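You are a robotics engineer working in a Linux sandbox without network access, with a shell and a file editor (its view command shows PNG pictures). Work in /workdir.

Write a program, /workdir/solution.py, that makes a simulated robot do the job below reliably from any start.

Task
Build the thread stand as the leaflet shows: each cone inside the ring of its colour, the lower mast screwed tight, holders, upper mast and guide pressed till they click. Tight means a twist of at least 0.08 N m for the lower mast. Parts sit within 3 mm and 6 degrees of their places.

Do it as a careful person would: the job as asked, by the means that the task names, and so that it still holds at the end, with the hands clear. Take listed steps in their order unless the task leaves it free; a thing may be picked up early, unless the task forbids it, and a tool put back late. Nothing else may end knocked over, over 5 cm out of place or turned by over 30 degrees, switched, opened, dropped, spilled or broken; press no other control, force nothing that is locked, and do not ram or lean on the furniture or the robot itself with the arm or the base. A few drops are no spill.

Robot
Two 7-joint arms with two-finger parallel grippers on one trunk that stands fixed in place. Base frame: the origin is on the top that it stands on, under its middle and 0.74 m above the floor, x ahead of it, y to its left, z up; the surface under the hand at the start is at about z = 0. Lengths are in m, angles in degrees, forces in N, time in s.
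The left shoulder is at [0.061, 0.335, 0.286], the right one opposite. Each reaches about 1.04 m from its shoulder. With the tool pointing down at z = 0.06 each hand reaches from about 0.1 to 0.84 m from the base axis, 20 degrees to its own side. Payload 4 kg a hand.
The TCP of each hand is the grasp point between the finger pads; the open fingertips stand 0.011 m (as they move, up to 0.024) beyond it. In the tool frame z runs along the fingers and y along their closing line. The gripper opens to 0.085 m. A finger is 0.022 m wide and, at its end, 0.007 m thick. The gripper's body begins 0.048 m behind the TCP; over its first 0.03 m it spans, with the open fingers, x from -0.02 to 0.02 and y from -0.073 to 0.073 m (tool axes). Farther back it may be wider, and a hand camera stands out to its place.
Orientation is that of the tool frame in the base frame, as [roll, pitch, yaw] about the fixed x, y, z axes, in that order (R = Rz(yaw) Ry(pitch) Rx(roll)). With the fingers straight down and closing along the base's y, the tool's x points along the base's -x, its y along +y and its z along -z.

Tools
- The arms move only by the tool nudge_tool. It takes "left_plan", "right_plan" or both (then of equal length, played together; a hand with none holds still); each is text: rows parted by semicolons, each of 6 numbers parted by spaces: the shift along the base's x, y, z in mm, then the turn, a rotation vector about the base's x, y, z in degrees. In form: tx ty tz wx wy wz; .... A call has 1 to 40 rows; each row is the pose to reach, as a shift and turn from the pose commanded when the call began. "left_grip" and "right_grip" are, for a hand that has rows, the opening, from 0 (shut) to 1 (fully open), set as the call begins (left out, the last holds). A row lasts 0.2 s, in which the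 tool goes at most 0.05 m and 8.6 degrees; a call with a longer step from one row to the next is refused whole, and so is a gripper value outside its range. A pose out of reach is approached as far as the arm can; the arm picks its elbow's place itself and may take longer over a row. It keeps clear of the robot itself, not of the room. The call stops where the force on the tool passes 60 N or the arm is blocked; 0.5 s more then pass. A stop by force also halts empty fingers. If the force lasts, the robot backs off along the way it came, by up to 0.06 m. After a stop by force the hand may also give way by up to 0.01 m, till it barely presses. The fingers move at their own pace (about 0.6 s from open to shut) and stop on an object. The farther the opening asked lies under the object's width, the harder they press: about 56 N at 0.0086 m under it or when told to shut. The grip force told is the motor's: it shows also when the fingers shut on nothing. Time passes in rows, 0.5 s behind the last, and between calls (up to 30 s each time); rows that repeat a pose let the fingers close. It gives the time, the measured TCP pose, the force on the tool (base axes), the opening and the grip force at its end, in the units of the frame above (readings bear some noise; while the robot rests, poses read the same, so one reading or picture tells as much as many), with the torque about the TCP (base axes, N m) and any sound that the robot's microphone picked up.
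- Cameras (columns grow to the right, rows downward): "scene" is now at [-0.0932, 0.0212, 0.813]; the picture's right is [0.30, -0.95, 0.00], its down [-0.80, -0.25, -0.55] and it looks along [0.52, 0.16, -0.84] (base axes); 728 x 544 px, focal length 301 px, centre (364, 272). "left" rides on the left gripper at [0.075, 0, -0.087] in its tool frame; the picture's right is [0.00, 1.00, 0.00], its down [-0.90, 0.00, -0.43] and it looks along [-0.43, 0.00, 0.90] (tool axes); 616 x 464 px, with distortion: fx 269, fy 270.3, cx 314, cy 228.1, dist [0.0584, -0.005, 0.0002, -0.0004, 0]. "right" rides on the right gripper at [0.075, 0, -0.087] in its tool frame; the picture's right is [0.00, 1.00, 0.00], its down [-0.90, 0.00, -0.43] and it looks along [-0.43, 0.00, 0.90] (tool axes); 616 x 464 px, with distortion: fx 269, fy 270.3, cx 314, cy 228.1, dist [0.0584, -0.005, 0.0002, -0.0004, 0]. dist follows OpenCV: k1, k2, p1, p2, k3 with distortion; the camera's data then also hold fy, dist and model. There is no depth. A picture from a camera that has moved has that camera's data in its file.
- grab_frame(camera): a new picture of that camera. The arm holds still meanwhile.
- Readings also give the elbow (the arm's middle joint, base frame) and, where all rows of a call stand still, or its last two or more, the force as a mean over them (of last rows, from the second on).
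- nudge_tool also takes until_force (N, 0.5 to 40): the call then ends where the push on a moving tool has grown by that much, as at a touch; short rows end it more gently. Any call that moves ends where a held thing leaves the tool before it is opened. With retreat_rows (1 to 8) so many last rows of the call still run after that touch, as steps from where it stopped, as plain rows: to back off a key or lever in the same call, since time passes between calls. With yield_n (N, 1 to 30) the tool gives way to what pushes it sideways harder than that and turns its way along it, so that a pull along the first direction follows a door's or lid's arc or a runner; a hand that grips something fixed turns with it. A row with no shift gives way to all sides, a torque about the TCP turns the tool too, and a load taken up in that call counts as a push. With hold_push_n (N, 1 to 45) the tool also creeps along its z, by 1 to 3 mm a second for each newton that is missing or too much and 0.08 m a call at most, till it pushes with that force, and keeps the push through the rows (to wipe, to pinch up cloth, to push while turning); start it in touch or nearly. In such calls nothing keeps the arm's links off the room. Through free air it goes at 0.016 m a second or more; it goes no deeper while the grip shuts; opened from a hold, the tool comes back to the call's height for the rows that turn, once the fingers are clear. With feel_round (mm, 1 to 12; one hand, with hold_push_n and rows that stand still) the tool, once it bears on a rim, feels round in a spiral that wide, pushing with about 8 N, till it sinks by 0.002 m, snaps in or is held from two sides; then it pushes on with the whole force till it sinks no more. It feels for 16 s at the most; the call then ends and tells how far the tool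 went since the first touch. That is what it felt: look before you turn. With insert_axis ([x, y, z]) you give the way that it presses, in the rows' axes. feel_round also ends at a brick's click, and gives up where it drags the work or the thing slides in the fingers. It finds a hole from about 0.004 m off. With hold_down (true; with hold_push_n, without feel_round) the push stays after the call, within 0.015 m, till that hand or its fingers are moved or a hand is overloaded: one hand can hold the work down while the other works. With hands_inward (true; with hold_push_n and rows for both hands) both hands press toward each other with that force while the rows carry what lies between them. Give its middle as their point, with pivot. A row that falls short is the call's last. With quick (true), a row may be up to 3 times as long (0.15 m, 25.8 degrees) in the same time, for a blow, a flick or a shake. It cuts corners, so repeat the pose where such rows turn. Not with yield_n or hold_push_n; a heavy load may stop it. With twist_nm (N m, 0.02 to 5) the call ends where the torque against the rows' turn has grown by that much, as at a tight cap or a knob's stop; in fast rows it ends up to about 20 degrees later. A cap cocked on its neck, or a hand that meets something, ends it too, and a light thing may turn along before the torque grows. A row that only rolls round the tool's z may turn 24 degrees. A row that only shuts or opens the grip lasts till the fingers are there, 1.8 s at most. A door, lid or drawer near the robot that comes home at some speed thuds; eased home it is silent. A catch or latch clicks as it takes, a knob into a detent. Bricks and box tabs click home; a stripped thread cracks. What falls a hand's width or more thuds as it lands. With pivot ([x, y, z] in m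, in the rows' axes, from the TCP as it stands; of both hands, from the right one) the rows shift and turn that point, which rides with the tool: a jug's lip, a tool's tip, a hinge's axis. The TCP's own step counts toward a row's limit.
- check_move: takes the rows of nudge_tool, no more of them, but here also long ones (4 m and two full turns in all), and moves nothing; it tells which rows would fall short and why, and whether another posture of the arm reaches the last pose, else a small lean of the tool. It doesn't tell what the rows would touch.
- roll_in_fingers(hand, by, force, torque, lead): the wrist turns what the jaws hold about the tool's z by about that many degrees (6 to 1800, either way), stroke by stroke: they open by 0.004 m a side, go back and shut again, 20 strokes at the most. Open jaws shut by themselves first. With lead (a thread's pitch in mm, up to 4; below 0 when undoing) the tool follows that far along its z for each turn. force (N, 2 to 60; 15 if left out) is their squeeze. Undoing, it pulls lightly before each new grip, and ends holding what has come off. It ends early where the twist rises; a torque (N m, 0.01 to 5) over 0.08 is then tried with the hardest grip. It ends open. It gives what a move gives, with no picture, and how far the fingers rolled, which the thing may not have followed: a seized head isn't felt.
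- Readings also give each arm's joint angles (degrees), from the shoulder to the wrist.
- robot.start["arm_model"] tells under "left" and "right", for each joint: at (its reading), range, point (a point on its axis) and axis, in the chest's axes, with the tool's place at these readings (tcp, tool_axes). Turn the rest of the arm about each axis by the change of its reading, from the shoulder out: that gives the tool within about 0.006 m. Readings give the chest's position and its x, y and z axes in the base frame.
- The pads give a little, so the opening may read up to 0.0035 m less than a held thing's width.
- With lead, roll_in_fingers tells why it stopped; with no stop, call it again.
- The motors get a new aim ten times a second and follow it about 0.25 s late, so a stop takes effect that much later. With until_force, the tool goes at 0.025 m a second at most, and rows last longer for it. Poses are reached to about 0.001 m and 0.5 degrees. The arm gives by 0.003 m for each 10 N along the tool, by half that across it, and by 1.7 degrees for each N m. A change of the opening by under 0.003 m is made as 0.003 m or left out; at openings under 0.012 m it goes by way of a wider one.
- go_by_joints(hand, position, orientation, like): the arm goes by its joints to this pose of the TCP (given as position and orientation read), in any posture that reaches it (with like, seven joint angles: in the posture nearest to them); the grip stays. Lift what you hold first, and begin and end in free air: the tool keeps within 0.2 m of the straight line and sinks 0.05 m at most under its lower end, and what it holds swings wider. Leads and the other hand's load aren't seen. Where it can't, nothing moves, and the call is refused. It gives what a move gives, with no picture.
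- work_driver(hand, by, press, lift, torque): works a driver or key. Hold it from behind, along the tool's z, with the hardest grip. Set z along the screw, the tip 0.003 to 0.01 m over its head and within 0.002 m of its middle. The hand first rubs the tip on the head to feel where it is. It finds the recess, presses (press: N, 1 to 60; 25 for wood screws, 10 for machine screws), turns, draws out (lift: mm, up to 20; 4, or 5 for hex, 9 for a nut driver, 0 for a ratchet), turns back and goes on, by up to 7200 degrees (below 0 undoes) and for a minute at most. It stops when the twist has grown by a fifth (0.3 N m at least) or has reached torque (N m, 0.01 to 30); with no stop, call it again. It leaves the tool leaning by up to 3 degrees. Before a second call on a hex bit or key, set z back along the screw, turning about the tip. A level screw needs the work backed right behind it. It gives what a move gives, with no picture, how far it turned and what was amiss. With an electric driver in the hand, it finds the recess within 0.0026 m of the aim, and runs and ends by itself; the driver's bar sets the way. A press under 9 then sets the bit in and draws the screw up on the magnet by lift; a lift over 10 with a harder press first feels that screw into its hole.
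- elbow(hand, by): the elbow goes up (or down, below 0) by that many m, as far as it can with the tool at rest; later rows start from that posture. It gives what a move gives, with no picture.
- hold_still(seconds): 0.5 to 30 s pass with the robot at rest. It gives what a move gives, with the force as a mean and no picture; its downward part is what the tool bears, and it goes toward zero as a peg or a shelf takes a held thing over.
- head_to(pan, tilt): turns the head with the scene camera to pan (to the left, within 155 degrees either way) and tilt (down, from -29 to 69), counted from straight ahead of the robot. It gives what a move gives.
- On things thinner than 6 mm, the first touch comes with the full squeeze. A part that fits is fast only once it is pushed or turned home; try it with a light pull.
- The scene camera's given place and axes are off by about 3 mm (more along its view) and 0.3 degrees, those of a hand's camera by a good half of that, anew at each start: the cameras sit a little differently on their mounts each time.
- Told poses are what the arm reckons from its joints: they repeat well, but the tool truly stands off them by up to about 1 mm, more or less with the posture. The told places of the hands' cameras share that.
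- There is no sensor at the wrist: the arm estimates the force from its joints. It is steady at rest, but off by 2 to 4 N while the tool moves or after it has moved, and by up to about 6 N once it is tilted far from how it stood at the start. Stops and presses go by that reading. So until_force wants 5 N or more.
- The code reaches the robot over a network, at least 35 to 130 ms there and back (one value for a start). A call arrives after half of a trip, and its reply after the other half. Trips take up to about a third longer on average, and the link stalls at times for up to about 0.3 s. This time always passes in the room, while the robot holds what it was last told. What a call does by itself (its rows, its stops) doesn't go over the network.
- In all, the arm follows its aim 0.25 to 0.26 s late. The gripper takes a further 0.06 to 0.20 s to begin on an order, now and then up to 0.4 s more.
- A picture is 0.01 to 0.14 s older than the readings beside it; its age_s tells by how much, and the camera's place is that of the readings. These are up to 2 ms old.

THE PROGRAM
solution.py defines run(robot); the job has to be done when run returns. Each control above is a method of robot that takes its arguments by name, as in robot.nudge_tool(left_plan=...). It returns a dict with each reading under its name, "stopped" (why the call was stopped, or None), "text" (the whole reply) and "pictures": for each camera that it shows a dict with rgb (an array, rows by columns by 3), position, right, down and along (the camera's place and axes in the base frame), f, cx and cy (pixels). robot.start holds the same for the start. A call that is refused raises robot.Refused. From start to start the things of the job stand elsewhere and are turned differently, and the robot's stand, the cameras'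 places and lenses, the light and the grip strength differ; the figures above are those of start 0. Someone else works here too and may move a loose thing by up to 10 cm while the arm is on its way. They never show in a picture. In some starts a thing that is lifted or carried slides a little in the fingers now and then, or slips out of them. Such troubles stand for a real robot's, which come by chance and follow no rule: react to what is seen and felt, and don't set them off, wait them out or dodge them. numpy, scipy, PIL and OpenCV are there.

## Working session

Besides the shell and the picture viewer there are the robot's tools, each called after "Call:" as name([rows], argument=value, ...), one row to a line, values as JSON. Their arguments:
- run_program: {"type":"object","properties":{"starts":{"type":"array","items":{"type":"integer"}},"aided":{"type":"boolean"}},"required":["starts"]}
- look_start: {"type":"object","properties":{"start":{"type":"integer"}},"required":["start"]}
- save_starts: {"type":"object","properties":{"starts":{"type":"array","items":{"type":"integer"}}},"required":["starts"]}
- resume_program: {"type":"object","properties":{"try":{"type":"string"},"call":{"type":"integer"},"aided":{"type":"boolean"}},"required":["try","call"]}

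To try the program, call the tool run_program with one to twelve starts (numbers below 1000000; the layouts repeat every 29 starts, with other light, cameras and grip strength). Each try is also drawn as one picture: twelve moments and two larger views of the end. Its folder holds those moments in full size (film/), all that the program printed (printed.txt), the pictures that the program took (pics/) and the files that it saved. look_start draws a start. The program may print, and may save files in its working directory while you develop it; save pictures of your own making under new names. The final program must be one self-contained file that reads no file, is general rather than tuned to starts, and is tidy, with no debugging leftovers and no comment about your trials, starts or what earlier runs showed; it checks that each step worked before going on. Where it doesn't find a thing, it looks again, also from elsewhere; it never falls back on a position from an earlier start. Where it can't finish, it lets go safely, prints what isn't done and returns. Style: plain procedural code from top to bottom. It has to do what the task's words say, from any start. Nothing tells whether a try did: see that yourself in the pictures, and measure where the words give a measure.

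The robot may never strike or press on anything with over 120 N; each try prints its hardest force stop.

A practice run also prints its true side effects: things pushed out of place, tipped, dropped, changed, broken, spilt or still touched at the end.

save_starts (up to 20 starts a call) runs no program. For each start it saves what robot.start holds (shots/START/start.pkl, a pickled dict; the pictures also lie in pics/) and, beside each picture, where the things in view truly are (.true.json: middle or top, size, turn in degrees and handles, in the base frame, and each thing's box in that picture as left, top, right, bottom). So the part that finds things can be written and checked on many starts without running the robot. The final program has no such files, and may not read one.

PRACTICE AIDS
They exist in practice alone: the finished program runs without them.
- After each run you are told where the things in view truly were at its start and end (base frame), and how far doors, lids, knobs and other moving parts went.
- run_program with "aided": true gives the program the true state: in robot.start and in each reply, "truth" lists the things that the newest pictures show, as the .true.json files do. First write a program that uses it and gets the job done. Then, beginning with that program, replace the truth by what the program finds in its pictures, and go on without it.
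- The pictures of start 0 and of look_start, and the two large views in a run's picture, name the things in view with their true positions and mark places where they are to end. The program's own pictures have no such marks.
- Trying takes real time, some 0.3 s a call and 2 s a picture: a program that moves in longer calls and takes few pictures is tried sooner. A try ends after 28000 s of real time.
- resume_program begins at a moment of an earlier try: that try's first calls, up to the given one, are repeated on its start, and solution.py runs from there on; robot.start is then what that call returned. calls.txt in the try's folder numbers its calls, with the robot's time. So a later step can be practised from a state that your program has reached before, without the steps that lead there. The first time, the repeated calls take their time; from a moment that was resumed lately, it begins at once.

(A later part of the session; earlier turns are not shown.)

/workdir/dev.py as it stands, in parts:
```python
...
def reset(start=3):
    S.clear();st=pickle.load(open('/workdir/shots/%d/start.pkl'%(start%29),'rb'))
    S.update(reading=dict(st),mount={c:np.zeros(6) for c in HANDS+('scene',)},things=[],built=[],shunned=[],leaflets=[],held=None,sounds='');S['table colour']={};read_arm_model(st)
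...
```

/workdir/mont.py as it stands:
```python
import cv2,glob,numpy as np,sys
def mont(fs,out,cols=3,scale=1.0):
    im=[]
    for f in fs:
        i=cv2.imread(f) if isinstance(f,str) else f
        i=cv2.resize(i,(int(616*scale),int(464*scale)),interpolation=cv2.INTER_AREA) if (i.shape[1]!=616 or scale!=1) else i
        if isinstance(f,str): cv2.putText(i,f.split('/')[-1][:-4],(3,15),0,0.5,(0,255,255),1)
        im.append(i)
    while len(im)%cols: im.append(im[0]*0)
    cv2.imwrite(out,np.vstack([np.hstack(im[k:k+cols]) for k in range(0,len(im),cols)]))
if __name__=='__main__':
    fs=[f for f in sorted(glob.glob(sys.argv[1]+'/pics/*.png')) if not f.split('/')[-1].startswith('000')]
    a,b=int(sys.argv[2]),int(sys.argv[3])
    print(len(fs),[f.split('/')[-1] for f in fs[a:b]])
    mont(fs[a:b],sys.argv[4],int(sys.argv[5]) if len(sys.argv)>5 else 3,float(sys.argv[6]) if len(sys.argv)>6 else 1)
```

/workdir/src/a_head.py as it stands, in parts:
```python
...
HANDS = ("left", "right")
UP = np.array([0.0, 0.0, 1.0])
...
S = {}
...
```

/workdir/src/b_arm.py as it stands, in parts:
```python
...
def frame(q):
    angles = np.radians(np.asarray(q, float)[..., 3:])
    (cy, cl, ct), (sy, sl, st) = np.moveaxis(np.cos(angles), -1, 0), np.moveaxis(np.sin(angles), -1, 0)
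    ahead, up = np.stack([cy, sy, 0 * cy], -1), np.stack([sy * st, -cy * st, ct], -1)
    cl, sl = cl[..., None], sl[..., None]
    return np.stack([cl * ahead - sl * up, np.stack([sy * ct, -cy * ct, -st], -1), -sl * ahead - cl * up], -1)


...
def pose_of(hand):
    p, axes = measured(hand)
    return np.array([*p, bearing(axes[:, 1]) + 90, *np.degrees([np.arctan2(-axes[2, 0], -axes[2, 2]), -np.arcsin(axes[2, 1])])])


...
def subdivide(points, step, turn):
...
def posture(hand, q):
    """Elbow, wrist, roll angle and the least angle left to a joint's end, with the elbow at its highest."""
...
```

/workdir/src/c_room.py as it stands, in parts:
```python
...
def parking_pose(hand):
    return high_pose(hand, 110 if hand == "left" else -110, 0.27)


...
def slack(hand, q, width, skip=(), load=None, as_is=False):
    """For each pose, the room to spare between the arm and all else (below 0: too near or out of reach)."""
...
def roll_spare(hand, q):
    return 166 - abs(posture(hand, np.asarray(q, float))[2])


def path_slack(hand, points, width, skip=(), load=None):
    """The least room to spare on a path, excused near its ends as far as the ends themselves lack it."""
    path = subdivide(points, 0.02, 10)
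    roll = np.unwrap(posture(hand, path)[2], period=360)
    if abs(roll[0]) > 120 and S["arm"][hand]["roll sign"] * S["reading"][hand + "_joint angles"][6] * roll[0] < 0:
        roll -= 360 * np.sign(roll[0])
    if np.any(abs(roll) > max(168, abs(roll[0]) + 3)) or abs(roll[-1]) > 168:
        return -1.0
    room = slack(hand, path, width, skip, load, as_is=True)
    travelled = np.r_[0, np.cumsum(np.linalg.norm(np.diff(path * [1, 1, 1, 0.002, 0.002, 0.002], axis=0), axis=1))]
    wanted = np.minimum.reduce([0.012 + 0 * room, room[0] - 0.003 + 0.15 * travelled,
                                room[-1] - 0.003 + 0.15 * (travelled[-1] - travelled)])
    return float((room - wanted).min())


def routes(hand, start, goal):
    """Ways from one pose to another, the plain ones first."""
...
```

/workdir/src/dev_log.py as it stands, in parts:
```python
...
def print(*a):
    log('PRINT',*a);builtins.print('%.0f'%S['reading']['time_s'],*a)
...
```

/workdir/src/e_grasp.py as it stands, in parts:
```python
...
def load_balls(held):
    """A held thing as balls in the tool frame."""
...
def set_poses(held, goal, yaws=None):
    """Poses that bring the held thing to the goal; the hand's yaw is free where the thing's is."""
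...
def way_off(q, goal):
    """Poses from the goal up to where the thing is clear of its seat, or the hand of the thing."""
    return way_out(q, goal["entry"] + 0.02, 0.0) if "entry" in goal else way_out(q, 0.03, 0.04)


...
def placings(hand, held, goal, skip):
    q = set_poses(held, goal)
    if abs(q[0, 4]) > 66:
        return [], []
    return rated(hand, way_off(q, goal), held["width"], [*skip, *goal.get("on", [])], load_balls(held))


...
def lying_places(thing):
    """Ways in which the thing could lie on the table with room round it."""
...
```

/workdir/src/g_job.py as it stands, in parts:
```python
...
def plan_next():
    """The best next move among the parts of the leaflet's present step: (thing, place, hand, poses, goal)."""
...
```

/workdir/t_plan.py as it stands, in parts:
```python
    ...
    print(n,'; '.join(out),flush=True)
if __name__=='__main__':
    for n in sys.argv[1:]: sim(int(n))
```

```bash
cd /workdir; echo == 11; grep -n -B7 -m2 "did not shut" runs/016_start11/log.txt | cut -c1-170; echo == 13; grep -n -B4 -m2 "did not shut" runs/016_start13/log.txt | cut -c1-170; echo; grep -h "hold .*w3[0-9]" runs/01[46]*/log.txt | awk '{print $5}' | sort | uniq -c; echo == 8; grep -vE "locate|hold|stand" runs/016_start8/log.txt | cut -c1-190 | head -48
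```

```text
== 11
82- 658 #253    * nudge_tool None snap 
83- 661 #254   press 0.3 snap F27
84- 666 #258   stand True 0.95 d[0.1 -0.0] -0.0 e[-0.2 1.6] y0
85- 666 #258   SEATED holder 0 0.71 h0.6 t0 True truth e[-0.2 1.1 -0.8] y-18
86- 666 #258 PLAN holder 1 right [100 -21 33](337 40 0) [210 60 0] 
87- 672 #262   locate holder True 0.77 d[1.4 1.1 0.0] e[1.4 0.6 0.0] y1
88- 675 #264   locate holder True 0.58 d[0.1 0.0 0.0] e[1.5 0.6 0.0] y1
89: 684 #268 PRINT Trouble: the fingers did not shut on the holder as they should
90- 791 #314   close looks [('cone', 0.5, '[416 -510 -0]'), ('upper', 0.44, '[404 -405 12]')] 4
91- 791 #314 SURVEY cpu 18 7 of 7 leaflets 2 [('cone', 0.54, '[222 -286 0]', '')]
92- 791 #314 PLAN holder 1 right [100 -19 33](337 40 0) [210 60 0] 
93- 806 #318   locate holder True 0.74 d[4.9 -0.6 -0.0] e[3.6 -0.8 -0.0] y2
94- 810 #320   locate holder True 0.59 d[0.2 0.0 -0.1] e[3.8 -0.8 -0.2] y1
95: 818 #324 PRINT Trouble: the fingers did not shut on the holder as they should
== 13
116-1028 #396   SEATED holder 1 0.72 h2.1 t0 True truth e[-1.0 0.0 0.2] y28
117-1028 #396 PLAN holder 0 left [138 261 33](325 40 0) [350 170 0] 
118-1033 #400   locate holder True 0.74 d[-1.1 1.9 -0.0] e[-3.1 1.8 0.0] y0
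119-1036 #402   locate holder True 0.48 d[-0.3 0.1 0.1] e[-3.5 1.9 0.1] y1
120:1045 #406 PRINT Trouble: the fingers did not shut on the holder as they should
--
124-1149 #443 SURVEY cpu 16 7 of 7 leaflets 2 []
125-1149 #443 PLAN holder 0 left [137 261 33](326 40 0) [120 160 0] 
126-1172 #451   locate holder True 0.70 d[-1.6 1.2 -0.0] e[-2.9 0.8 -0.0] y2
127-1176 #453   locate holder True 0.42 d[0.5 0.3 0.1] e[-2.3 1.1 0.1] y-1
128:1184 #457 PRINT Trouble: the fingers did not shut on the holder as they should

      4 w35.8
      3 w35.9
     30 w36.0
      4 w36.4
      3 w36.5
      4 w36.7
      4 w37.6
      4 w38.0
      2 w38.1
      5 w38.4
      4 w38.7
      1 w38.8
     12 w38.9
      6 w39.2
      2 w39.7
== 8
 172 #96   close looks [('block', 0.5, '[341 39 0]'), ('cone', 0.5, '[211 374 -0]')] 4
 172 #96 SURVEY cpu 138 13 of 13 leaflets 1 [('lower', 0.55, '[366 134 11]', 'lying'), ('block', 0.54, '[341 40 -0]', ''), ('cone', 0.51, '[158 254 0]', '')]
 172 #96 PLAN lower 0 right [311 127 28](-173 35 0) [430 530 0] 
 303 #144   close looks [('lower', 0.58, '[367 134 12]')] 2
 335 #154   close looks [('block', 0.48, '[341 39 0]')] 2
 368 #164   close looks [('cone', 0.5, '[207 37 0]')] 2
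 368 #164 PLAN lower 0 right [310 127 28](-173 35 0) [440 530 0] 
 392 #174 PRINT Trouble: the right hand finds no way there
 400 #177 PRINT Trouble: something is where the lower was to go
 530 #233   close looks [('lower', 0.57, '[268 153 11]'), ('upper', 0.42, '[323 18 12]')] 4
 530 #233 SURVEY cpu 16 12 of 13 leaflets 2 [('lower', 0.59, '[268 152 13]', 'lying')]
 530 #233 PLAN lower 0 left [252 195 28](290 20 0) [415 487 12]lying 
 587 #255 PLAN lower 0 left [442 536 26](60 45 0) [440 530 0] 
 620 #273 PLAN lower 0 left [440 532 84](30 0 0) seat 
 649 #289   sink 5.0 off [0.0 -0.3] lean -0.2
 649 #290    * roll_in_fingers None  480.0
 674 #291    * roll_in_fingers None  480.0
 718 #292    * roll_in_fingers the twist at the wrist rose to the torque asked for  453.0
 773 #295   SEATED lower 0 0.58 h-0.2 t0 True truth e[0.4 1.7 -0.6]
 773 #295 PLAN cup 0 left [532 552 21](60 0 0) seat 
 805 #322   sink 0.3 off [-0.4 -0.0] lean 0.1
 808 #325   SEATED cup 0 0.77 h0.9 t0 True truth e[0.6 0.6 0.1]
 808 #325 PLAN cup 1 left [343 545 21](40 0 0) seat 
 837 #346   sink -0.3 off [0.3 0.0] lean 0.0
 840 #349   SEATED cup 1 0.76 h0.7 t0 True truth e[-0.2 0.8 0.3]
 840 #349 PLAN cup 2 left [576 339 21](0 0 0) seat 
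 846 #356 PRINT Trouble: the cup is no longer where it was
 846 #386 PRINT Trouble: the left hand finds no way up
 846 #416 PRINT Trouble: the left hand finds no way up
 846 #446 PRINT Trouble: the left hand finds no way up
 846 #476 PRINT Trouble: the left hand finds no way up
 846 #506 PRINT Trouble: the left hand finds no way up
 846 #536 PRINT Trouble: the left hand finds no way up
 846 #566 PRINT Trouble: the left hand finds no way up
 846 #596 PRINT Trouble: the left hand finds no way up
```

```bash
cd /workdir && cat src/d1_camera.py src/d2_fit.py; cat dev.py
```

```text
# ---------------------------------------------------------------- pictures

# Colours are taken as log(red / green), called warm, and log(green / blue), called sallow.
WOOD_COLOUR = (0.17, 0.27)


def lattice(*ranges):
    return np.stack(np.meshgrid(*ranges, indexing="ij"), -1).reshape(-1, len(ranges))


def aim_camera(view):
    """Sets the view's place and axes from the told ones and what is known of the camera's mount."""
    mount = S["mount"][view["camera"]]
    view["position"] = view["told position"] + mount[:3] @ view["told axes"]
    view["axes"] = turn_matrix(mount[3:]) @ view["told axes"]


def project(view, points):
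    """Pixel column, row and depth of points."""
    local = (points - view["position"].astype(points.dtype)) @ view["axes"].T.astype(points.dtype)
    depth = np.maximum(local[..., 2], 0.01)
    x, y = local[..., 0] / depth, local[..., 1] / depth
    k1, k2, p1, p2, k3 = view["dist"]
    r2 = np.minimum(x * x + y * y, 3)
    gain = 1 + r2 * (k1 + r2 * (k2 + r2 * k3))
    return (view["cx"] + view["f"] * (x * gain + 2 * p1 * x * y + p2 * (r2 + 2 * x * x)),
            view["cy"] + view["fy"] * (y * gain + 2 * p2 * x * y + p1 * (r2 + 2 * y * y)), depth)


def pixels(view, points):
    return np.stack(project(view, points)[:2], -1)


def sample(image, u, v):
    """The image at these places, and 0 outside it."""
    shape, count = np.shape(u), np.size(u)
    maps = [np.resize(np.clip(a, -9, 9999).astype(np.float32), (count // 1024 + 1, 1024)) for a in (u, v)]
    values = cv2.remap(image, *maps, cv2.INTER_LINEAR, borderMode=cv2.BORDER_CONSTANT)
    return values.reshape(-1, *image.shape[2:])[:count].reshape(*shape, *image.shape[2:])


def ramp(values, low, high):
    return np.clip((values - low) / (high - low), 0, 1).astype(np.float32)


def disk(radius):
    return cv2.getStructuringElement(cv2.MORPH_ELLIPSE, (2 * radius + 1, 2 * radius + 1))


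def fill_hull(mask, view, points):
    hull = cv2.convexHull(np.round(np.clip(pixels(view, np.asarray(points, float)), -3000, 3000)).astype(np.int32))
    cv2.fillConvexPoly(mask, hull, 1)


def gripper_mask(view, p, axes, width):
    """The pixels that the hand's own fingers cover."""
    mask, tip, half = np.zeros(view["rgb"].shape[:2], np.uint8), fingertip(width), width / 2
    pad = [(half - 0.001, tip), (half + 0.007, tip), (half + 0.015, tip - 0.038), (half - 0.001, tip - 0.038)]
    inner = [(half + 0.001, tip - 0.038), (half + 0.015, tip - 0.035), (half + 0.018, tip - 0.044), (0.024, -0.085), (0.007, -0.085)]
    outer = [(half + 0.010, tip - 0.042), (half + 0.029, tip - 0.040), (0.064 + 0.16 * width, -0.061 - 0.2 * width), (0.03, -0.085)]
    palm = [(0, -0.048), (0.03, -0.048), (0.04, -0.085), (0, -0.085)]
    for corners, depth in ((pad, 0.0115), (inner, 0.017), (outer, 0.014), (palm, 0.012)):
        for side in (-1, 1):
            fill_hull(mask, view, [p + axes @ (x, side * y, z) for y, z in corners for x in (-depth, depth)])
    return cv2.dilate(mask, disk(2)) > 0


def table_colour(view, rgb, warm, sallow):
    """The commonest wood-like colour in the work area; the camera's last one if the view shows too little of it."""
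    plan = lattice(np.arange(0.0, 0.7, 0.004), np.arange(-0.7, 0.7, 0.004), [0.0])
    if "base" in S:
        out = np.linalg.norm(plan - S["base"]["foot"], axis=1)
        plan = plan[(out > BASE_RADIUS + 0.02) & (out < 0.45)]
    warm, sallow, light, shown = sample(np.dstack([warm, sallow, rgb.max(-1), view["open"]]), *project(view, plan)[:2]).T
    likely = (shown > 0.99) & (light > 60) & (light < 250)
    bins = np.arange(0.03, 0.35, 0.01), np.arange(0.16, 0.48, 0.01)
    counts = ndimage.gaussian_filter(np.histogram2d(warm[likely], sallow[likely], bins)[0], 1.5)
    if counts.sum() > 300:
        peak = np.unravel_index(counts.argmax(), counts.shape)
        S["table colour"][view["camera"]] = bins[0][peak[0]] + 0.005, bins[1][peak[1]] + 0.005
    return S["table colour"].get(view["camera"], WOOD_COLOUR)


def colour_classes(view):
    """How much each pixel looks like each material, judged against the colour of the table."""
    rgb = cv2.GaussianBlur(view["rgb"], (0, 0), 0.7)
    red, green, blue = np.log(rgb + 6).transpose(2, 0, 1)
    usual = np.float32(table_colour(view, rgb, red - green, green - blue))
    warm, sallow = red - green - usual[0], green - blue - usual[1]
    warm = np.where(rgb[..., 0] > 250, np.maximum(warm, 0), warm)
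    glare = ramp(rgb[..., 1], 246, 252) * ramp(rgb[..., 2], 234, 224)
    sallow = sallow * (1 - glare) + np.maximum(sallow, 0) * glare
    table = ramp(abs(warm), 0.15, 0.11) * ramp(sallow, -0.15, -0.10) * ramp(sallow, 0.24, 0.16) * view["open"]
    small = cv2.resize(np.dstack([table, table * green]), None, fx=0.125, fy=0.125, interpolation=cv2.INTER_AREA)
    small = cv2.GaussianBlur(small, (0, 0), 3) + 0.01 * small.mean((0, 1)) + 1e-6
    light = green - cv2.resize(small[..., 1] / small[..., 0], green.shape[::-1])
    grey = ramp(sallow, -0.11, -0.19) * ramp(sallow, -0.52, -0.42) * ramp(warm, -0.33, -0.26) * ramp(warm, 0.15, 0.05)
    leafy = sallow - 0.3 * warm
    view["class"] = {
        "warm": np.clip(warm, -0.5, 0.5), "sallow": np.clip(sallow, -0.7, 0.5),
        "table": table, "grey": grey, "dark": grey * ramp(light, -0.25, -0.5), "pale": grey * ramp(light, -0.9, -0.55),
        "red": ramp(warm, 0.15, 0.35) * ramp(sallow, 0.02, -0.08), "blue": ramp(sallow, -0.38, -0.5) * ramp(leafy, -0.3, -0.38),
        "yellow": ramp(sallow, 0.14, 0.3) * ramp(abs(warm), 0.35, 0.25),
        "teal": ramp(warm, -0.26, -0.36) * ramp(leafy, 0.03, -0.02) * ramp(leafy, -0.33, -0.25),
        "mat": ramp(warm, -0.26, -0.36) * ramp(leafy, -0.01, 0.03),
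        "wood": ramp(warm + 0.4 * sallow, 0.05, 0.11) * ramp(warm, 0.3, 0.22) * ramp(sallow, -0.08, -0.02) * ramp(sallow, 0.3, 0.2)}


def edge_maps(view):
    """For each pixel, the direction of its edge as a doubled angle, weighted by how sure the edge is."""
    tone = np.sqrt(view["rgb"] + 4)
    view["tone"] = cv2.GaussianBlur(tone + 1.2 * (tone - tone.mean(-1, keepdims=True)), (0, 0), 0.7)
    gx, gy = (cv2.Sobel(view["tone"], -1, dx, 1 - dx, scale=0.125) for dx in (1, 0))
    xx, xy, yy = (gx * gx).sum(-1), (gx * gy).sum(-1), (gy * gy).sum(-1)
    view["edges"] = np.dstack([xx - yy, 2 * xy]) * (view["open"] / (xx + yy + 0.12))[..., None]


def make_view(camera, picture):
    view = {"camera": camera, "rgb": np.asarray(picture["rgb"], np.float32), "told position": np.array(picture["position"], float),
            "told axes": np.array([picture["right"], picture["down"], picture["along"]], float),
            "f": float(picture["f"]), "fy": float(picture.get("fy", picture["f"])), "cx": float(picture["cx"]), "cy": float(picture["cy"]),
            "dist": [float(k) for k in picture.get("dist", [0] * 5)]}
    aim_camera(view)
    view["open"] = np.ones(view["rgb"].shape[:2], np.float32)
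    if camera in HANDS:
        view["tool"] = measured(camera)
        view["open"][gripper_mask(view, *view["tool"], opening(camera))] = 0
    colour_classes(view)
    edge_maps(view)
    mark_bulk(view)
    return view


def snap(camera):
    return make_view(camera, S["robot"].grab_frame(camera=camera)["pictures"][camera])


# ---------------------------------------------------------------- fitting the parts' shapes to pictures

def axes_of(thing):
    """The thing's own axes as columns: x toward its yaw, z along its axis."""
    z = thing["axis"]
    x = heading(thing["yaw"]) if abs(z[2]) > 0.7 else np.cross(UP, z)
    x = unit(x - z * (x @ z))
    return np.column_stack([x, np.cross(z, x), z])


def shifted(thing, step):
    """The thing shifted by step[:3] and turned about its middle by the rotation vector step[3:]."""
    turn, arm = turn_matrix(step[3:]), thing["axis"] * length_of(thing["kind"]) / 2
    axes = turn @ axes_of(thing)
    return {**thing, "foot": thing["foot"] + step[:3] + arm - turn @ arm, "axis": axes[:, 2], "yaw": float(bearing(axes[:, 0]))}


def circle(radius, height, pitch, centre=(0.0, 0.0)):
    angles = np.linspace(0, 360, int(max(8, 6.28 * radius / pitch)), endpoint=False)
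    return radius * heading(angles) + [*centre, height], heading(angles + 90)


def line(a, b, pitch):
    a, b = np.asarray(a, float), np.asarray(b, float)
    count = int(max(1, np.linalg.norm(b - a) / pitch))
    return a + (np.arange(count)[:, None] + 0.5) / count * (b - a), np.tile(unit(b - a), (count, 1))


def turned_edges(profile, eye, pitch, mirrored=None):
    """The rims of a turned shape and its sides as they show from the eye. A bright rod that lies
    mirrors the table on its flanks, so it seems to end where it mirrors the level direction."""
    edges = [circle(radius, height, pitch) for radius, height in profile]
    for (r0, h0), (r1, h1) in zip(profile[:-1], profile[1:]):
        grazing = (r0 + (eye[2] - h0) * (r1 - r0) / (h1 - h0)) / (np.hypot(*eye[:2]) + 1e-9) if h1 > h0 else 1
        for side in (-1, 1) if abs(grazing) < 1 else ():
            out = heading(bearing(eye) + side * np.degrees(np.arccos(grazing)))
            if mirrored is not None and r0 < 0.01:
                out = unit(heading(bearing(eye)) + side * mirrored)
            edges.append(line(r0 * out + h0 * UP, r1 * out + h1 * UP, pitch))
    return edges


def within(kind, points):
    """Which of these points, in the part's own axes, lie in its material."""
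    if kind == "block":
        return np.all(abs(points - BLOCK_SIZE * UP / 2) < BLOCK_SIZE / 2 - 0.0002, -1)
    radius, height = np.hypot(points[..., 0], points[..., 1]), points[..., 2]
    solid = (height > 0.0002) & (height < length_of(kind) - 0.0002) & (radius < radius_at(kind, height) - 0.0003)
    if kind in BORE:
        radii, heights = np.array(BORE[kind][::-1]).T
        solid &= radius > np.interp(height + 0.0002, heights, radii) + 0.0003
    if kind == "holder":
        solid &= (radius < 0.0077) | (height < 0.0025) | (radius * np.radians(abs(wrap(bearing(points), 60))) < 0.0007)
    return solid


def leaflet_edges(eye, pitch):
    """The rims of a leaflet's plate and board, less what the board hides."""
    half, (front, _, _, top) = EASEL[1]
    a, b, c, d, e, f = (np.array([side * half, *corner]) for corner in (front, top, (-front[0], 0.002)) for side in (-1, 1))
    rims = [line(start, end, pitch) for start, end in ((a, b), (c, d), (e, f), (a, c), (b, d), (a, e), (b, f))]
    points, directions = (np.vstack(column) for column in zip(*rims))
    normal = np.cross(b - a, c - a)
    share = (a - points) @ normal / ((eye - points) @ normal)
    crossing = points + share[:, None] * (eye - points)
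    hidden = (share > 0.01) & (abs(crossing[:, 0]) < half) & (crossing[:, 2] < top[1])
    return points[~hidden], directions[~hidden]


def own_edges(kind, eye, pitch, lying):
    """Points on the edges of a part that show from the eye, and their directions, in the part's own axes."""
    if kind == "leaflet":
        return leaflet_edges(eye, 4 * pitch)
    if kind == "base":
        edges = [circle(radius, BASE_TOP, 2 * pitch, RING_CIRCLE * heading(120 * k)[:2])
                 for k in range(3) for radius in (RING_INNER, RING_OUTER)]
    elif kind == "block":
        corners = BLOCK_SIZE / 2 * [(1, 1, 0), (-1, 1, 0), (-1, -1, 0), (1, -1, 0)]
        edges = [line(corners[k - 1] + h * UP, corners[k] + h * UP, pitch) for k in range(4) for h in (0, BLOCK_SIZE[2])]
    elif kind == "holder":
        edges = [circle(0.0205, 0.001, pitch), circle(0.0032, 0.040, pitch / 2)]
        rib = PROFILE[kind][1:] + [(0.008, 0.040)]
        for angle in range(0, 360, 60):
            for side in (-1, 1):
                corners = [r * heading(angle) + 0.0009 * side * heading(angle + 90) + h * UP for r, h in rib]
                edges += [line(a, b, pitch) for a, b in zip(corners[:-1], corners[1:])]
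            edges.append(line(*(0.008 * heading(angle + turn) + 0.040 * UP for turn in (12, 48)), pitch))
    else:
        edges = turned_edges(PROFILE[kind], eye, pitch, heading(0) if lying and kind == "lower" else None)
        edges += [circle(radius, height, pitch) for radius, height in BORE.get(kind, [])[:3]]
    for angle in range(0, 360, 120) if kind == "guide" else ():
        out = heading(angle)
        beside = 0.0015 * unit(np.cross(out, eye - 0.03 * out))
        edges += [line(0.014 * out + ARM_HEIGHT * UP + side * beside, 0.053 * out + ARM_HEIGHT * UP + side * beside, 2 * pitch)
                  for side in (-1, 1)]
        edges += [circle(radius, ARM_HEIGHT, 2 * pitch, RING_CIRCLE * out[:2]) for radius in (0.004, 0.0068)]
    points, directions = (np.vstack(column) for column in zip(*edges))
    if kind == "base":
        return points, directions
    reach = np.r_[0.0005:0.012:0.001, 0.012:0.1:0.003]
    hidden = within(kind, points[:, None] + reach[:, None] * unit(eye - points)[:, None]).any(1)
    return points[~hidden], directions[~hidden]


def outline(thing, view, others=()):
    """The thing's edges that the view can show: points, their pixels and the edges' normals in the picture."""
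    axes = axes_of(thing)
    eye = (view["position"] - thing["foot"]) @ axes
    points, directions = own_edges(thing["kind"], eye, max(0.001, 1.6 * np.linalg.norm(eye) / view["f"]), abs(axes[2, 2]) < 0.7)
    points, directions = thing["foot"] + points @ axes.T, directions @ axes.T
    at = pixels(view, points)
    along = unit(pixels(view, points + 0.0005 * directions) - at)
    normals = np.column_stack([-along[:, 1], along[:, 0]])
    shown = np.minimum(*(sample(view["open"], *(at + side * normals).T) for side in (-2, 2))) > 0.99
    rods = [rod for other in others for rod in rods_of(other)]
    if rods and shown.any():
        sight = points[shown, None] + np.r_[0.005:0.03:0.003, 0.03:0.2:0.005][:, None] * unit(view["position"] - points[shown])[:, None]
        shown[shown] = rod_gap(sight, rods, 0.002).min(1) > 0.0008
    return points[shown], at[shown], normals[shown]


def edge_response(view, at, normals):
    doubled = np.stack([normals[:, 0] ** 2 - normals[:, 1] ** 2, 2 * normals[:, 0] * normals[:, 1]], -1)
    return (sample(view["edges"], at[..., 0], at[..., 1]) * doubled).sum(-1)


def motion(thing, view, points, freedoms):
    """How these points of the thing move in the picture with each freedom: points by 2 by freedoms."""
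    middle, at = middle_of(thing), pixels(view, points)
    return np.stack([(pixels(view, points + 0.02 * (f[:3] + np.cross(np.radians(f[3:]), points - middle))) - at) / 0.02
                     for f in freedoms], -1)


def slide(thing, views, freedoms, steps, others=()):
    """The thing moved along its freedoms, by one of these steps, to where its edges match the views best."""
    total = np.zeros(len(steps))
    for view in views:
        points, at, normals = outline(thing, view, others)
        if len(points):
            keep = slice(None, None, len(points) // 250 + 1)
            moved = at[keep] + np.einsum("pif,sf->spi", motion(thing, view, points[keep], freedoms), steps)
            total += edge_response(view, moved, normals[keep]).sum(1)
    return shifted(thing, steps[total.argmax()] @ freedoms)


def edge_offsets(view, at, normals, span):
    """How far along each normal the nearest strong edge lies, and its weight."""
    t = np.arange(-span - 1, span + 1.01, 0.5)
    tone = sample(view["tone"], at[:, :1] + t * normals[:, :1], at[:, 1:] + t * normals[:, 1:])
    slope, t = np.linalg.norm(tone[:, 2:] - tone[:, :-2], axis=-1), t[1:-1]
    before, here, after = slope[:, :-2], slope[:, 1:-1], slope[:, 2:]
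    worth = here * (here >= before) * (here > after) * np.exp(-(t[1:-1] / span) ** 2)
    rows, best = np.arange(len(at)), worth.argmax(1)
    before, here, after = before[rows, best], here[rows, best], after[rows, best]
    offsets = t[1:-1][best] + 0.25 * (before - after) / np.minimum(before - 2 * here + after, -1e-6)
    found = worth[rows, best] > 0
    offsets = np.where(found, offsets, 0)
    return offsets, found * np.maximum(edge_response(view, at + offsets[:, None] * normals, normals), 0) ** 2


def refine(thing, views, freedoms, others=()):
    """Fits the thing to the edges near its outline. Each freedom is a step of about the likely error."""
    gone = np.zeros(len(freedoms))
    for span in (2.5, 2.0, 1.5, 1.5):
        normal, right = np.eye(len(freedoms)), -gone
        for view in views:
            points, at, normals = outline(thing, view, others)
            if len(points):
                offsets, weights = edge_offsets(view, at, normals, span)
                weights = 0.5 * weights / (1 + (offsets / (0.5 * span)) ** 2)
                rows = np.einsum("pif,pi->pf", motion(thing, view, points, freedoms), normals)
                normal, right = normal + rows.T @ (weights[:, None] * rows), right + rows.T @ (weights * offsets)
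        step = np.linalg.solve(normal, right)
        thing, gone = shifted(thing, step @ freedoms), gone + step
    return thing


def edge_match(thing, view, others=()):
    """How well the view bears the thing's edges out, from 0 to 1, and how many edge points it shows."""
    points, at, normals = outline(thing, view, others)
    if len(points) < 10:
        return 0.0, 0
    offsets, weights = edge_offsets(view, at, normals, 1.5)
    return float(np.mean(np.sqrt(weights) * (abs(offsets) < 1.3))), len(points)


def freedoms_of(*steps):
    """Freedoms from pairs of a direction and a size: metres of shift if under 0.1, else degrees of turn."""
    return np.array([np.r_[size * np.asarray(way), 0, 0, 0] if size < 0.1 else np.r_[0, 0, 0, size * np.asarray(way)]
                     for way, size in steps])


def fit_on_table(thing, views, others=(), reach=0.006, height=0.0001):
    """Fits a thing that rests on something level, from up to `reach` away."""
    kind, near = thing["kind"], np.linspace(-1, 1, 2 * int(reach / 0.0008) + 1)
    steps = [((1, 0, 0), reach), ((0, 1, 0), reach)]
    marked = kind in ("base", "block", "guide", "holder") or not upright(thing)
    if marked:
        steps.append((UP, 8 if kind in ("holder", "guide") else 5))
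    thing = slide(thing, views, freedoms_of(*steps), lattice(near, near, *[np.linspace(-1, 1, 7)] * marked), others)
    steps.append((UP, height))
    if not upright(thing):
        steps.append((unit(np.cross(UP, thing["axis"])), 0.1 + 1200 * height))
        steps += [(thing["axis"], 8)] * (kind == "holder")
    return refine(thing, views, freedoms_of(*steps), others)
import sys,glob,json,time,pickle,os
sys.path.insert(0,'/workdir')
import cam
from mont import mont
for f in ['a_head','b_arm','c_room','d1_camera','d2_fit','d3_find','e_grasp','f_survey','g_job']:
    if os.path.exists('/workdir/src/%s.py'%f): exec(compile(open('/workdir/src/%s.py'%f).read(),f,'exec'))
np.set_printoptions(precision=4,suppress=True,linewidth=170)
def reset(start=3):
    S.clear();st=pickle.load(open('/workdir/shots/%d/start.pkl'%(start%29),'rb'))
    S.update(reading=dict(st),mount={c:np.zeros(6) for c in HANDS+('scene',)},things=[],built=[],shunned=[],leaflets=[],held=None,sounds='');S['table colour']={};read_arm_model(st)
CA=np.array([[0,1,0],[-0.902,0,-0.431],[-0.431,0,0.902]])
def load_view(path,width=0.0853):
    c=cam.load(path);name=path[:-4].split('_')[-1]
    if name in HANDS:
        A=np.array([c['right'],c['down'],c['along']]);axes=Rotation.from_matrix(A.T@CA).as_matrix()
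        S['reading'][name+'_position']=c['position']-axes@[0.075,0,-0.087]
        S['reading'][name+'_orientation']=Rotation.from_matrix(axes).as_euler('xyz',degrees=True);S['reading'][name+'_gripper_width']=width
    v=make_view(name,c);v['path']=path;return v
def pics(run): return [f for f in sorted(glob.glob(run+'/pics/*.png')) if not f.split('/')[-1].startswith('000')]
def bgr(v): return v['rgb'][:,:,::-1].astype(np.uint8).copy()
PAL={'table':(0,90,140),'grey':(160,160,160),'dark':(-100,-100,-100),'red':(0,0,255),'blue':(255,0,0),'yellow':(0,255,255),'teal':(255,255,0),'mat':(0,140,0),'wood':(140,0,100)}
def classes(v):
    im=sum(v['class'][k][...,None]*np.array(c) for k,c in PAL.items())*v['open'][...,None]
    return np.clip(im,0,255).astype(np.uint8)
def draw(v,things,box=None,s=4,others=(),gain=1.2):
    pts=[outline(t,v,others)[1] for t in things];pts=np.vstack(pts) if pts else np.zeros((0,2))
    if box is None:
        c=pixels(v,things[0]['foot']+things[0]['axis']*length_of(things[0]['kind'])/2);h=int(464/s)
        box=(int(np.clip(c[0]-h/2,0,616-h)),int(np.clip(c[1]-h/2,0,464-h)),h,h)
    im=cam.crop({'rgb':v['rgb']},*box,s,0,None,gain)
    for p in pts:
        x,y=int((p[0]-box[0]+.5)*s),int((p[1]-box[1]+.5)*s)
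        if 0<=x<im.shape[1]-1 and 0<=y<im.shape[0]-1: im[y:y+2,x:x+2]=(0,255,0)
    return im
def sheet(ims,out,cols):
    h=max(i.shape[0] for i in ims);w=max(i.shape[1] for i in ims)
    ims=[np.pad(i,((0,h-i.shape[0]),(0,w-i.shape[1]),(0,0))) for i in ims]
    while len(ims)%cols: ims.append(ims[0]*0)
    cv2.imwrite(out,np.vstack([np.hstack(ims[k:k+cols]) for k in range(0,len(ims),cols)]))
def T(kind,x,y,z=0,yaw=0,axis=UP,**k): return dict(kind=kind,foot=np.array([x,y,z],float),axis=unit(axis),yaw=yaw,**k)
```

```bash
cd /workdir && sed -n '346,362p' runs/016_start8/calls.txt | tr '\n' ';'; echo; sed -n '162,180p' runs/016_start8/calls.txt | tr '\n' ';'; echo; grep -vE "locate|hold|stand" runs/016_start13/log.txt | cut -c1-150 | head -16;  sed -n '50,60p' runs/014_start0/calls.txt | tr '\n' ';'; grep -n "finds no way round" -B3 runs/016_start11/log.txt | cut -c1-260 | head -8
```

```text
346 836.8 s nudge_tool;347 838.6 s nudge_tool;348 840.5 s nudge_tool;349 840.8 s grab_frame;350 841.8 s check_move;351 842.1 s check_move;352 842.5 s check_move;353 842.9 s check_move;354 846.3 s nudge_tool;355 846.7 s grab_frame;356 847.2 s grab_frame;357 848.0 s check_move;358 848.4 s check_move;359 848.8 s check_move;360 849.1 s check_move;361 849.5 s check_move;362 849.8 s check_move;
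162 365.4 s check_move;163 367.8 s nudge_tool;164 368.2 s grab_frame;165 377.7 s check_move;166 382.8 s nudge_tool;167 383.1 s grab_frame;168 383.6 s grab_frame;169 385.8 s nudge_tool;170 386.2 s grab_frame;171 388.6 s nudge_tool;172 390.5 s nudge_tool;173 392.5 s nudge_tool;174 392.9 s grab_frame;175 393.8 s check_move;176 399.8 s nudge_tool;177 400.1 s grab_frame;178 400.9 s check_move;179 405.4 s nudge_tool;180 405.7 s grab_frame;
  65 #30   SEATED lower 0 0.07 h4.4 t0 False truth e[134.1 218.6 55.2] tilt 0/93
 100 #40   close looks [('lower', 0.52, '[123 -226 10]')] 2
 100 #40   SEATED lower 0 0.07 h4.4 t0 False truth e[134.1 218.6 55.2] tilt 0/93
 100 #40 SURVEY cpu 110 13 of 13 leaflets 2 [('lower', 0.52, '[124 -223 13]', 'lying'), ('cone', 0.51, '[177 -213 0]', '')]
 100 #40 PLAN cone 0 right [180 -210 89](40 20 0) [390 10 0] cpu 4
 131 #58 PLAN cone 0 right [285 -231 88](20 30 0) [400 -570 0] cpu 4
 167 #76 PLAN lower 0 left [93 -232 30](15 10 -8) [71 -170 12]lying cpu 3
 186 #83 PRINT Trouble: the left hand finds no way there
 251 #108   SEATED lower 0 0.12 h-3.0 t0 True truth e[134.2 218.7 55.3] tilt 0/93
 285 #118   close looks [('lower', 0.41, '[123 -223 8]')] 2
 285 #118   SEATED lower 0 0.12 h-3.0 t0 True truth e[134.2 218.7 55.3] tilt 0/93
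 285 #118 SURVEY cpu 16 13 of 13 leaflets 2 [('lower', 0.54, '[124 -223 14]', 'lying')]
 285 #118 PLAN lower 0 left [93 -230 30](-164 -10 8) [95 -127 12]lying cpu 4
 348 #140 PLAN lower 0 left [123 -175 28](-60 27 0) [120 -170 0] 
 363 #150 PRINT Trouble: the left hand finds no way there
 447 #185   SEATED lower 0 0.12 h-2.9 t0 True truth e[89.1 151.4 55.4] tilt 0/93
50 119.7 s nudge_tool;51 119.8 s grab_frame;52 119.9 s grab_frame;53 121.6 s nudge_tool;54 121.7 s grab_frame;55 123.7 s nudge_tool;56 125.3 s nudge_tool;57 127.0 s nudge_tool;58 127.1 s grab_frame;59 127.4 s check_move;60 131.2 s nudge_tool;122-1390 #553   close looks [('cone', 0.47, '[222 -287 -0]'), ('holder', 0.25, '[550 -429 -0]'), ('patch', 0, '[-155 -30 0]')] 4
123-1483 #582   close looks [('patch', 0, '[776 -148 0]')] 2
124-1543 #607 REFUSED go_by_joints it found no way there; nothing moved
125:1543 #608 PRINT Trouble: the right arm finds no way round
126-1543 #608 REFUSED go_by_joints it found no way there; nothing moved
127:1543 #609 PRINT Trouble: the right arm finds no way round
```

```bash
cd /workdir && cat > t_route.py <<'EOF'
from dev import *
def put(hand,q):
    S['reading'][hand+'_position']=q[:3];S['reading'][hand+'_orientation']=Rotation.from_matrix(frame(q)).as_euler('xyz',degrees=True)
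    e,w,r,sp=posture(hand,q);S['reading'][hand+'_elbow']=e;S['reading'][hand+'_joint angles']=[0]*6+[r*S['arm'][hand]['roll sign']]
def load(run,w,start):
    reset(start);W=pickle.load(open(f'runs/{run}/world{w}.pkl','rb'));W['room']=W['room'].astype(np.float32);S.update(W);S['base']=S['things'][0]
    for h in HANDS: put(h,parking_pose(h))
def case(run,w,start,hi,goalxy,lying):
    load(run,w,start);H=pickle.load(open(f'runs/{run}/holds.pkl','rb'))[hi];held=H['held'];hand=held['hand']
    thing=[t for t in S['things'] if t['kind']==held['kind']][0];held['thing']=thing
    p,axes=H['tool'];S['reading'][hand+'_position']=p;S['reading'][hand+'_orientation']=Rotation.from_matrix(axes).as_euler('xyz',degrees=True);put(hand,pose_of(hand))
    return hand,held,thing
if __name__=='__main__':
    for run,w,start,hi,xy,lying in [('014_start0',1,0,0,(0.431,0.400),1),('016_start8',2,8,0,(0.44,0.53),0)]:
        hand,held,thing=case(run,w,start,hi,xy,lying)
        here=pose_of(hand);L=load_balls(held)
        print(run,hand,here,'roll',posture(hand,here)[2:],'slack',slack(hand,here,0.015,[thing],L,True))
        goals=[l for l in lying_places(thing) if np.linalg.norm(l['foot'][:2]-xy)<0.002] if lying else [{**thing,'foot':np.r_[xy,0],'axis':UP}]
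        for goal in goals:
            poses=placings(hand,held,goal,[thing])[0]
            for q in poses[:2]:
                g=way_off(q,goal)[-1];print(' goal',g,posture(hand,g)[2:],slack(hand,g,0.015,[thing],L,True))
                res=[(path_slack(hand,pts,0.015,[thing],L),pts) for pts in routes(hand,here,g)]
                best=max(res,key=lambda r:r[0]);print('  best',best[0],len(res),sum(r[0]==-1 for r in res))
                path=subdivide(best[1],0.02,10);room=slack(hand,path,0.015,[thing],L,True);print((room*1000).round());print(posture(hand,path)[3].round())
EOF
python3 t_route.py
cat > solution.py <<'EOF'
def run(robot):
    r=robot.start
    print({k:r[k] for k in r if k.startswith("left_")})
    for plan in ("0 0 40 0 0 0;0 0 100 0 0 0;0 0 200 0 0 0;0 0 270 0 0 0","-50 0 100 0 0 0;-100 0 270 0 0 0"):
        print(robot.check_move(left_plan=plan)["text"])
EOF
```

```text
014_start0 left [  0.4752  -0.0106   0.0919 -53.4177 -10.2     -0.0984] roll (np.float64(-19.37172702018397), np.float64(53.58475579492608)) slack 0.035471641794136435
016_start8 right [  0.2822   0.1214   0.0853 186.3853  35.0002   0.1638] roll (np.float64(52.06688829710341), np.float64(58.959236100769594)) slack 0.0319427501908727
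 goal [  0.4014   0.4976   0.1053  40.     -58.1679   0.    ] (np.float64(-95.23059962926719), np.float64(33.82637096612827)) 0.023713542038739654
  best 0.011236953617858047 499 370
[32. 46. 51. 52. 53. 53. 54. 54. 55. 56. 57. 58. 92. 95. 86. 74. 58. 40. 40. 40. 40. 40. 40. 40. 40. 40. 40. 40. 40. 40. 40. 40. 40. 49. 58. 68. 77. 85. 88. 91. 93. 95.
 96. 97. 97. 88. 79. 69. 60. 52. 44. 37. 30. 23. 24.]
[59. 59. 59. 59. 59. 59. 59. 59. 58. 56. 53. 51. 50. 47. 43. 37. 29. 20. 20. 20. 20. 20. 20. 20. 20. 20. 20. 20. 20. 20. 20. 20. 20. 25. 29. 34. 38. 42. 44. 45. 46. 47.
 48. 49. 49. 49. 48. 48. 47. 45. 43. 41. 38. 34. 34.]
 goal [  0.4076   0.4914   0.1053  50.     -58.1679   0.    ] (np.float64(-105.73054561557582), np.float64(22.341232284037368)) 0.04468246456807474
  best 0.019942750190872698 499 381
[ 32.  46.  51.  52.  53.  53.  54.  54.  55.  56.  72.  62.  63.  73.  74.  71.  70.  73.  77.  83.  93. 105. 108. 109. 111. 113. 109.  86.  69.  53.  41.  34.  37.
  46.  61.  57.  54.  50.  48.  46.  45.  45.  45.]
[59. 59. 59. 59. 59. 59. 59. 59. 59. 57. 51. 47. 43. 39. 37. 35. 35. 36. 38. 42. 46. 53. 54. 55. 56. 57. 55. 43. 34. 26. 20. 17. 18. 23. 31. 29. 27. 25. 24. 23. 23. 22.
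 22.]
```

Call:
resume_program(try="016_start8", call=356)

```text
start 8: the program ran to its end; ended at 847 s after 2 calls; force stops 0; side effects: none; picture: runs/017_start8/film.png
truly, at the start (base frame, m): thread stand base middle [0.389, 0.247, 0.034], turned -135.0 degrees; cone cup middle [0.343, 0.545, 0.006], turned 28.0 degrees; red thread cone middle [0.159, 0.255, 0.05], turned 50.0 degrees; cone cup middle [0.532, 0.552, 0.006], turned -109.0 degrees; blue thread cone middle [0.214, 0.376, 0.05], turned -161.0 degrees; cone cup middle [0.575, 0.338, 0.006], turned -64.0 degrees; yellow thread cone middle [0.206, 0.038, 0.05], turned 15.0 degrees; cone holder middle [0.56, 0.459, 0.02], turned 108.0 degrees; cone holder middle [0.427, 0.42, 0.02], turned 66.0 degrees; cone holder middle [0.673, 0.396, 0.02], turned -148.0 degrees; lower mast middle [0.318, 0.127, 0.01], turned -35.0 degrees; upper mast middle [0.324, 0.017, 0.055], turned -129.0 degrees; thread guide middle [0.687, 0.665, 0.011], turned 68.0 degrees; thread stand leaflet middle [0.518, -0.04, 0.133], turned -145.0 degrees; peg block middle [0.341, 0.039, 0.011], turned -128.0 degrees; main shaft middle [0.288, -0.317, 0.06], turned 45.0 degrees
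truly, at the end (base frame, m): thread stand base middle [0.389, 0.247, 0.034], turned -135.0 degrees; cone cup middle [0.374, 0.189, 0.022], turned 27.0 degrees; red thread cone middle [0.159, 0.255, 0.05], turned 50.0 degrees; cone cup middle [0.347, 0.29, 0.022], turned -69.0 degrees; blue thread cone middle [0.214, 0.376, 0.05], turned -161.0 degrees; cone cup middle [0.506, 0.342, 0.006], turned -63.0 degrees; yellow thread cone middle [0.206, 0.038, 0.05], turned 15.0 degrees; cone holder middle [0.56, 0.459, 0.02], turned 108.0 degrees; cone holder middle [0.427, 0.42, 0.02], turned 66.0 degrees; cone holder middle [0.673, 0.396, 0.02], turned -148.0 degrees; lower mast middle [0.389, 0.247, 0.066], turned 162.0 degrees; upper mast middle [0.324, 0.017, 0.055], turned -129.0 degrees; thread guide middle [0.687, 0.665, 0.011], turned 68.0 degrees; music box leaflet middle [0.849, 0.303, 0.133], turned 45.0 degrees; thread stand leaflet middle [0.518, -0.04, 0.133], turned -145.0 degrees; flybar middle [0.112, -0.496, 0.009], turned 45.0 degrees
{'left_position': [0.5756, 0.3394, 0.0863], 'left_orientation': [180.0, 0.2, 10.0], 'left_force': [-2.1, 0.2, 2.4], 'left_wrist_torque': [-0.13, -0.33, 0.14], 'left_gripper_width': 0.0704, 'left_finger_force': 0.1, 'left_joint angles': [2.6, 41.5, 6.1, 89.4, 174.7, -49.7, 175.4], 'left_elbow': [0.339, 0.3229, 0.601]}
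every row is in reach
every row is in reach
```

```bash
cd /workdir && grep -B3 -A3 "finds no way there" runs/016_start8/log.txt runs/016_start13/log.txt | cut -d: -f2- | sed 's/^runs[^ ]*log.txt-//' | cut -c1-130; cat > /tmp/t.py <<'EOF'
import sys; sys.path.insert(0,'/workdir')
from t_route import *
load('014_start0',1,0); S['built']=[]
thing,k,hand,poses,goal=plan_next(); print(hand,poses[0],goal['foot'],goal['axis'])
hand,held,thing=case('014_start0',1,0,0,None,1)
q=set_poses(held,goal);print(q, posture(hand,q)[2:]);print(placings(hand,held,goal,[thing]))
way=way_off(q,goal)
print(slack(hand,way,0.028,[thing]).T,slack(hand,way,0.015,[thing],load_balls(held)).T,roll_spare(hand,way).T)
here=pose_of(hand);L=load_balls(held);g=way[-1,0]
res=[(path_slack(hand,pts,0.015,[thing],L),pts) for pts in routes(hand,here,g)]
best=max(res,key=lambda r:r[0]);print('  best',best[0],len(res),sum(r[0]==-1 for r in res))
EOF
python3 /tmp/t.py
```

```text
 383 #168   locate lower True 0.57 d[-3.1 -2.6 0.4] e[-4.1 -1.8 1.4] tilt 94/94
 386 #170   locate lower True 0.44 d[-0.4 0.1 0.0] e[-4.5 -1.8 1.9] tilt 93/94
 392 #174   hold 0.43 w14.7 F35 d[19.6 15.3] 28.6 e[-6.1 -1.2 3.4] tilt 63/94
 392 #174 PRINT Trouble: the right hand finds no way there
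 400 #177   hold 0.03 w14.7 F34 d[-0.0 0.0] -0.0 e[0.7 0.3 6.8] tilt 0/31
 something is where the lower was to go
 405 #180   hold 0.03 w14.7 F35 d[0.0 0.0] 0.0 e[-0.3 0.2 7.0] tilt 0/31
--
 156 #71   hold 0.43 w39.7 F29 d[-0.0 0.0] 0.0 e[-1.2 2.9 0.1]
 167 #76   locate cone True 0.79 d[-0.2 -1.1 0.0] e[-1.3 1.5 -0.3]
 167 #76 PLAN lower 0 left [93 -232 30](15 10 -8) [71 -170 12]lying cpu 3
 186 #83 PRINT Trouble: the left hand finds no way there
 251 #108   SEATED lower 0 0.12 h-3.0 t0 True truth e[134.2 218.7 55.3] tilt 0/93
 285 #118   close looks [('lower', 0.41, '[123 -223 8]')] 2
 285 #118   SEATED lower 0 0.12 h-3.0 t0 True truth e[134.2 218.7 55.3] tilt 0/93
--
 353 #144   locate lower True 0.67 d[-1.8 -0.1 0.3] e[-0.6 2.0 -1.8] tilt 95/93
 356 #146   locate lower True 0.60 d[-0.2 -0.2 0.6] e[-0.7 2.0 -1.5] tilt 95/93
 363 #150   hold 0.33 w14.7 F41 d[-0.0 0.0] -0.0 e[-0.7 1.3 -1.0] tilt 95/93
 363 #150 PRINT Trouble: the left hand finds no way there
 367 #153   hold 0.31 w14.7 F40 d[-0.0 0.0] -0.0 e[-1.8 -0.1 -1.4] tilt 92/91
 377 #158   locate lower True 0.60 d[2.3 -0.8 1.8] e[-0.3 -0.2 0.5] tilt 94/93
 447 #185   SEATED lower 0 0.12 h-2.9 t0 True truth e[89.1 151.4 55.4] tilt 0/93
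left [  0.4806  -0.0171   0.0273 -53.2825 -10.       0.    ] [0.4307 0.4    0.012 ] [ 0.9989  0.     -0.0469]
[[  0.4773   0.4      0.0273   0.     -12.0627   0.    ]] (array([-26.0927]), array([-0.2136]))
(array([], shape=(0, 6), dtype=float64), array([], dtype=float64))
[[-0.0004  0.0099  0.0206  0.0333  0.0465]] [[-0.0004  0.0099  0.0206  0.0333  0.0465]] [[139.9073 143.4299 145.7041 147.277  148.3834]]
  best 0.02345124812343714 499 349
```

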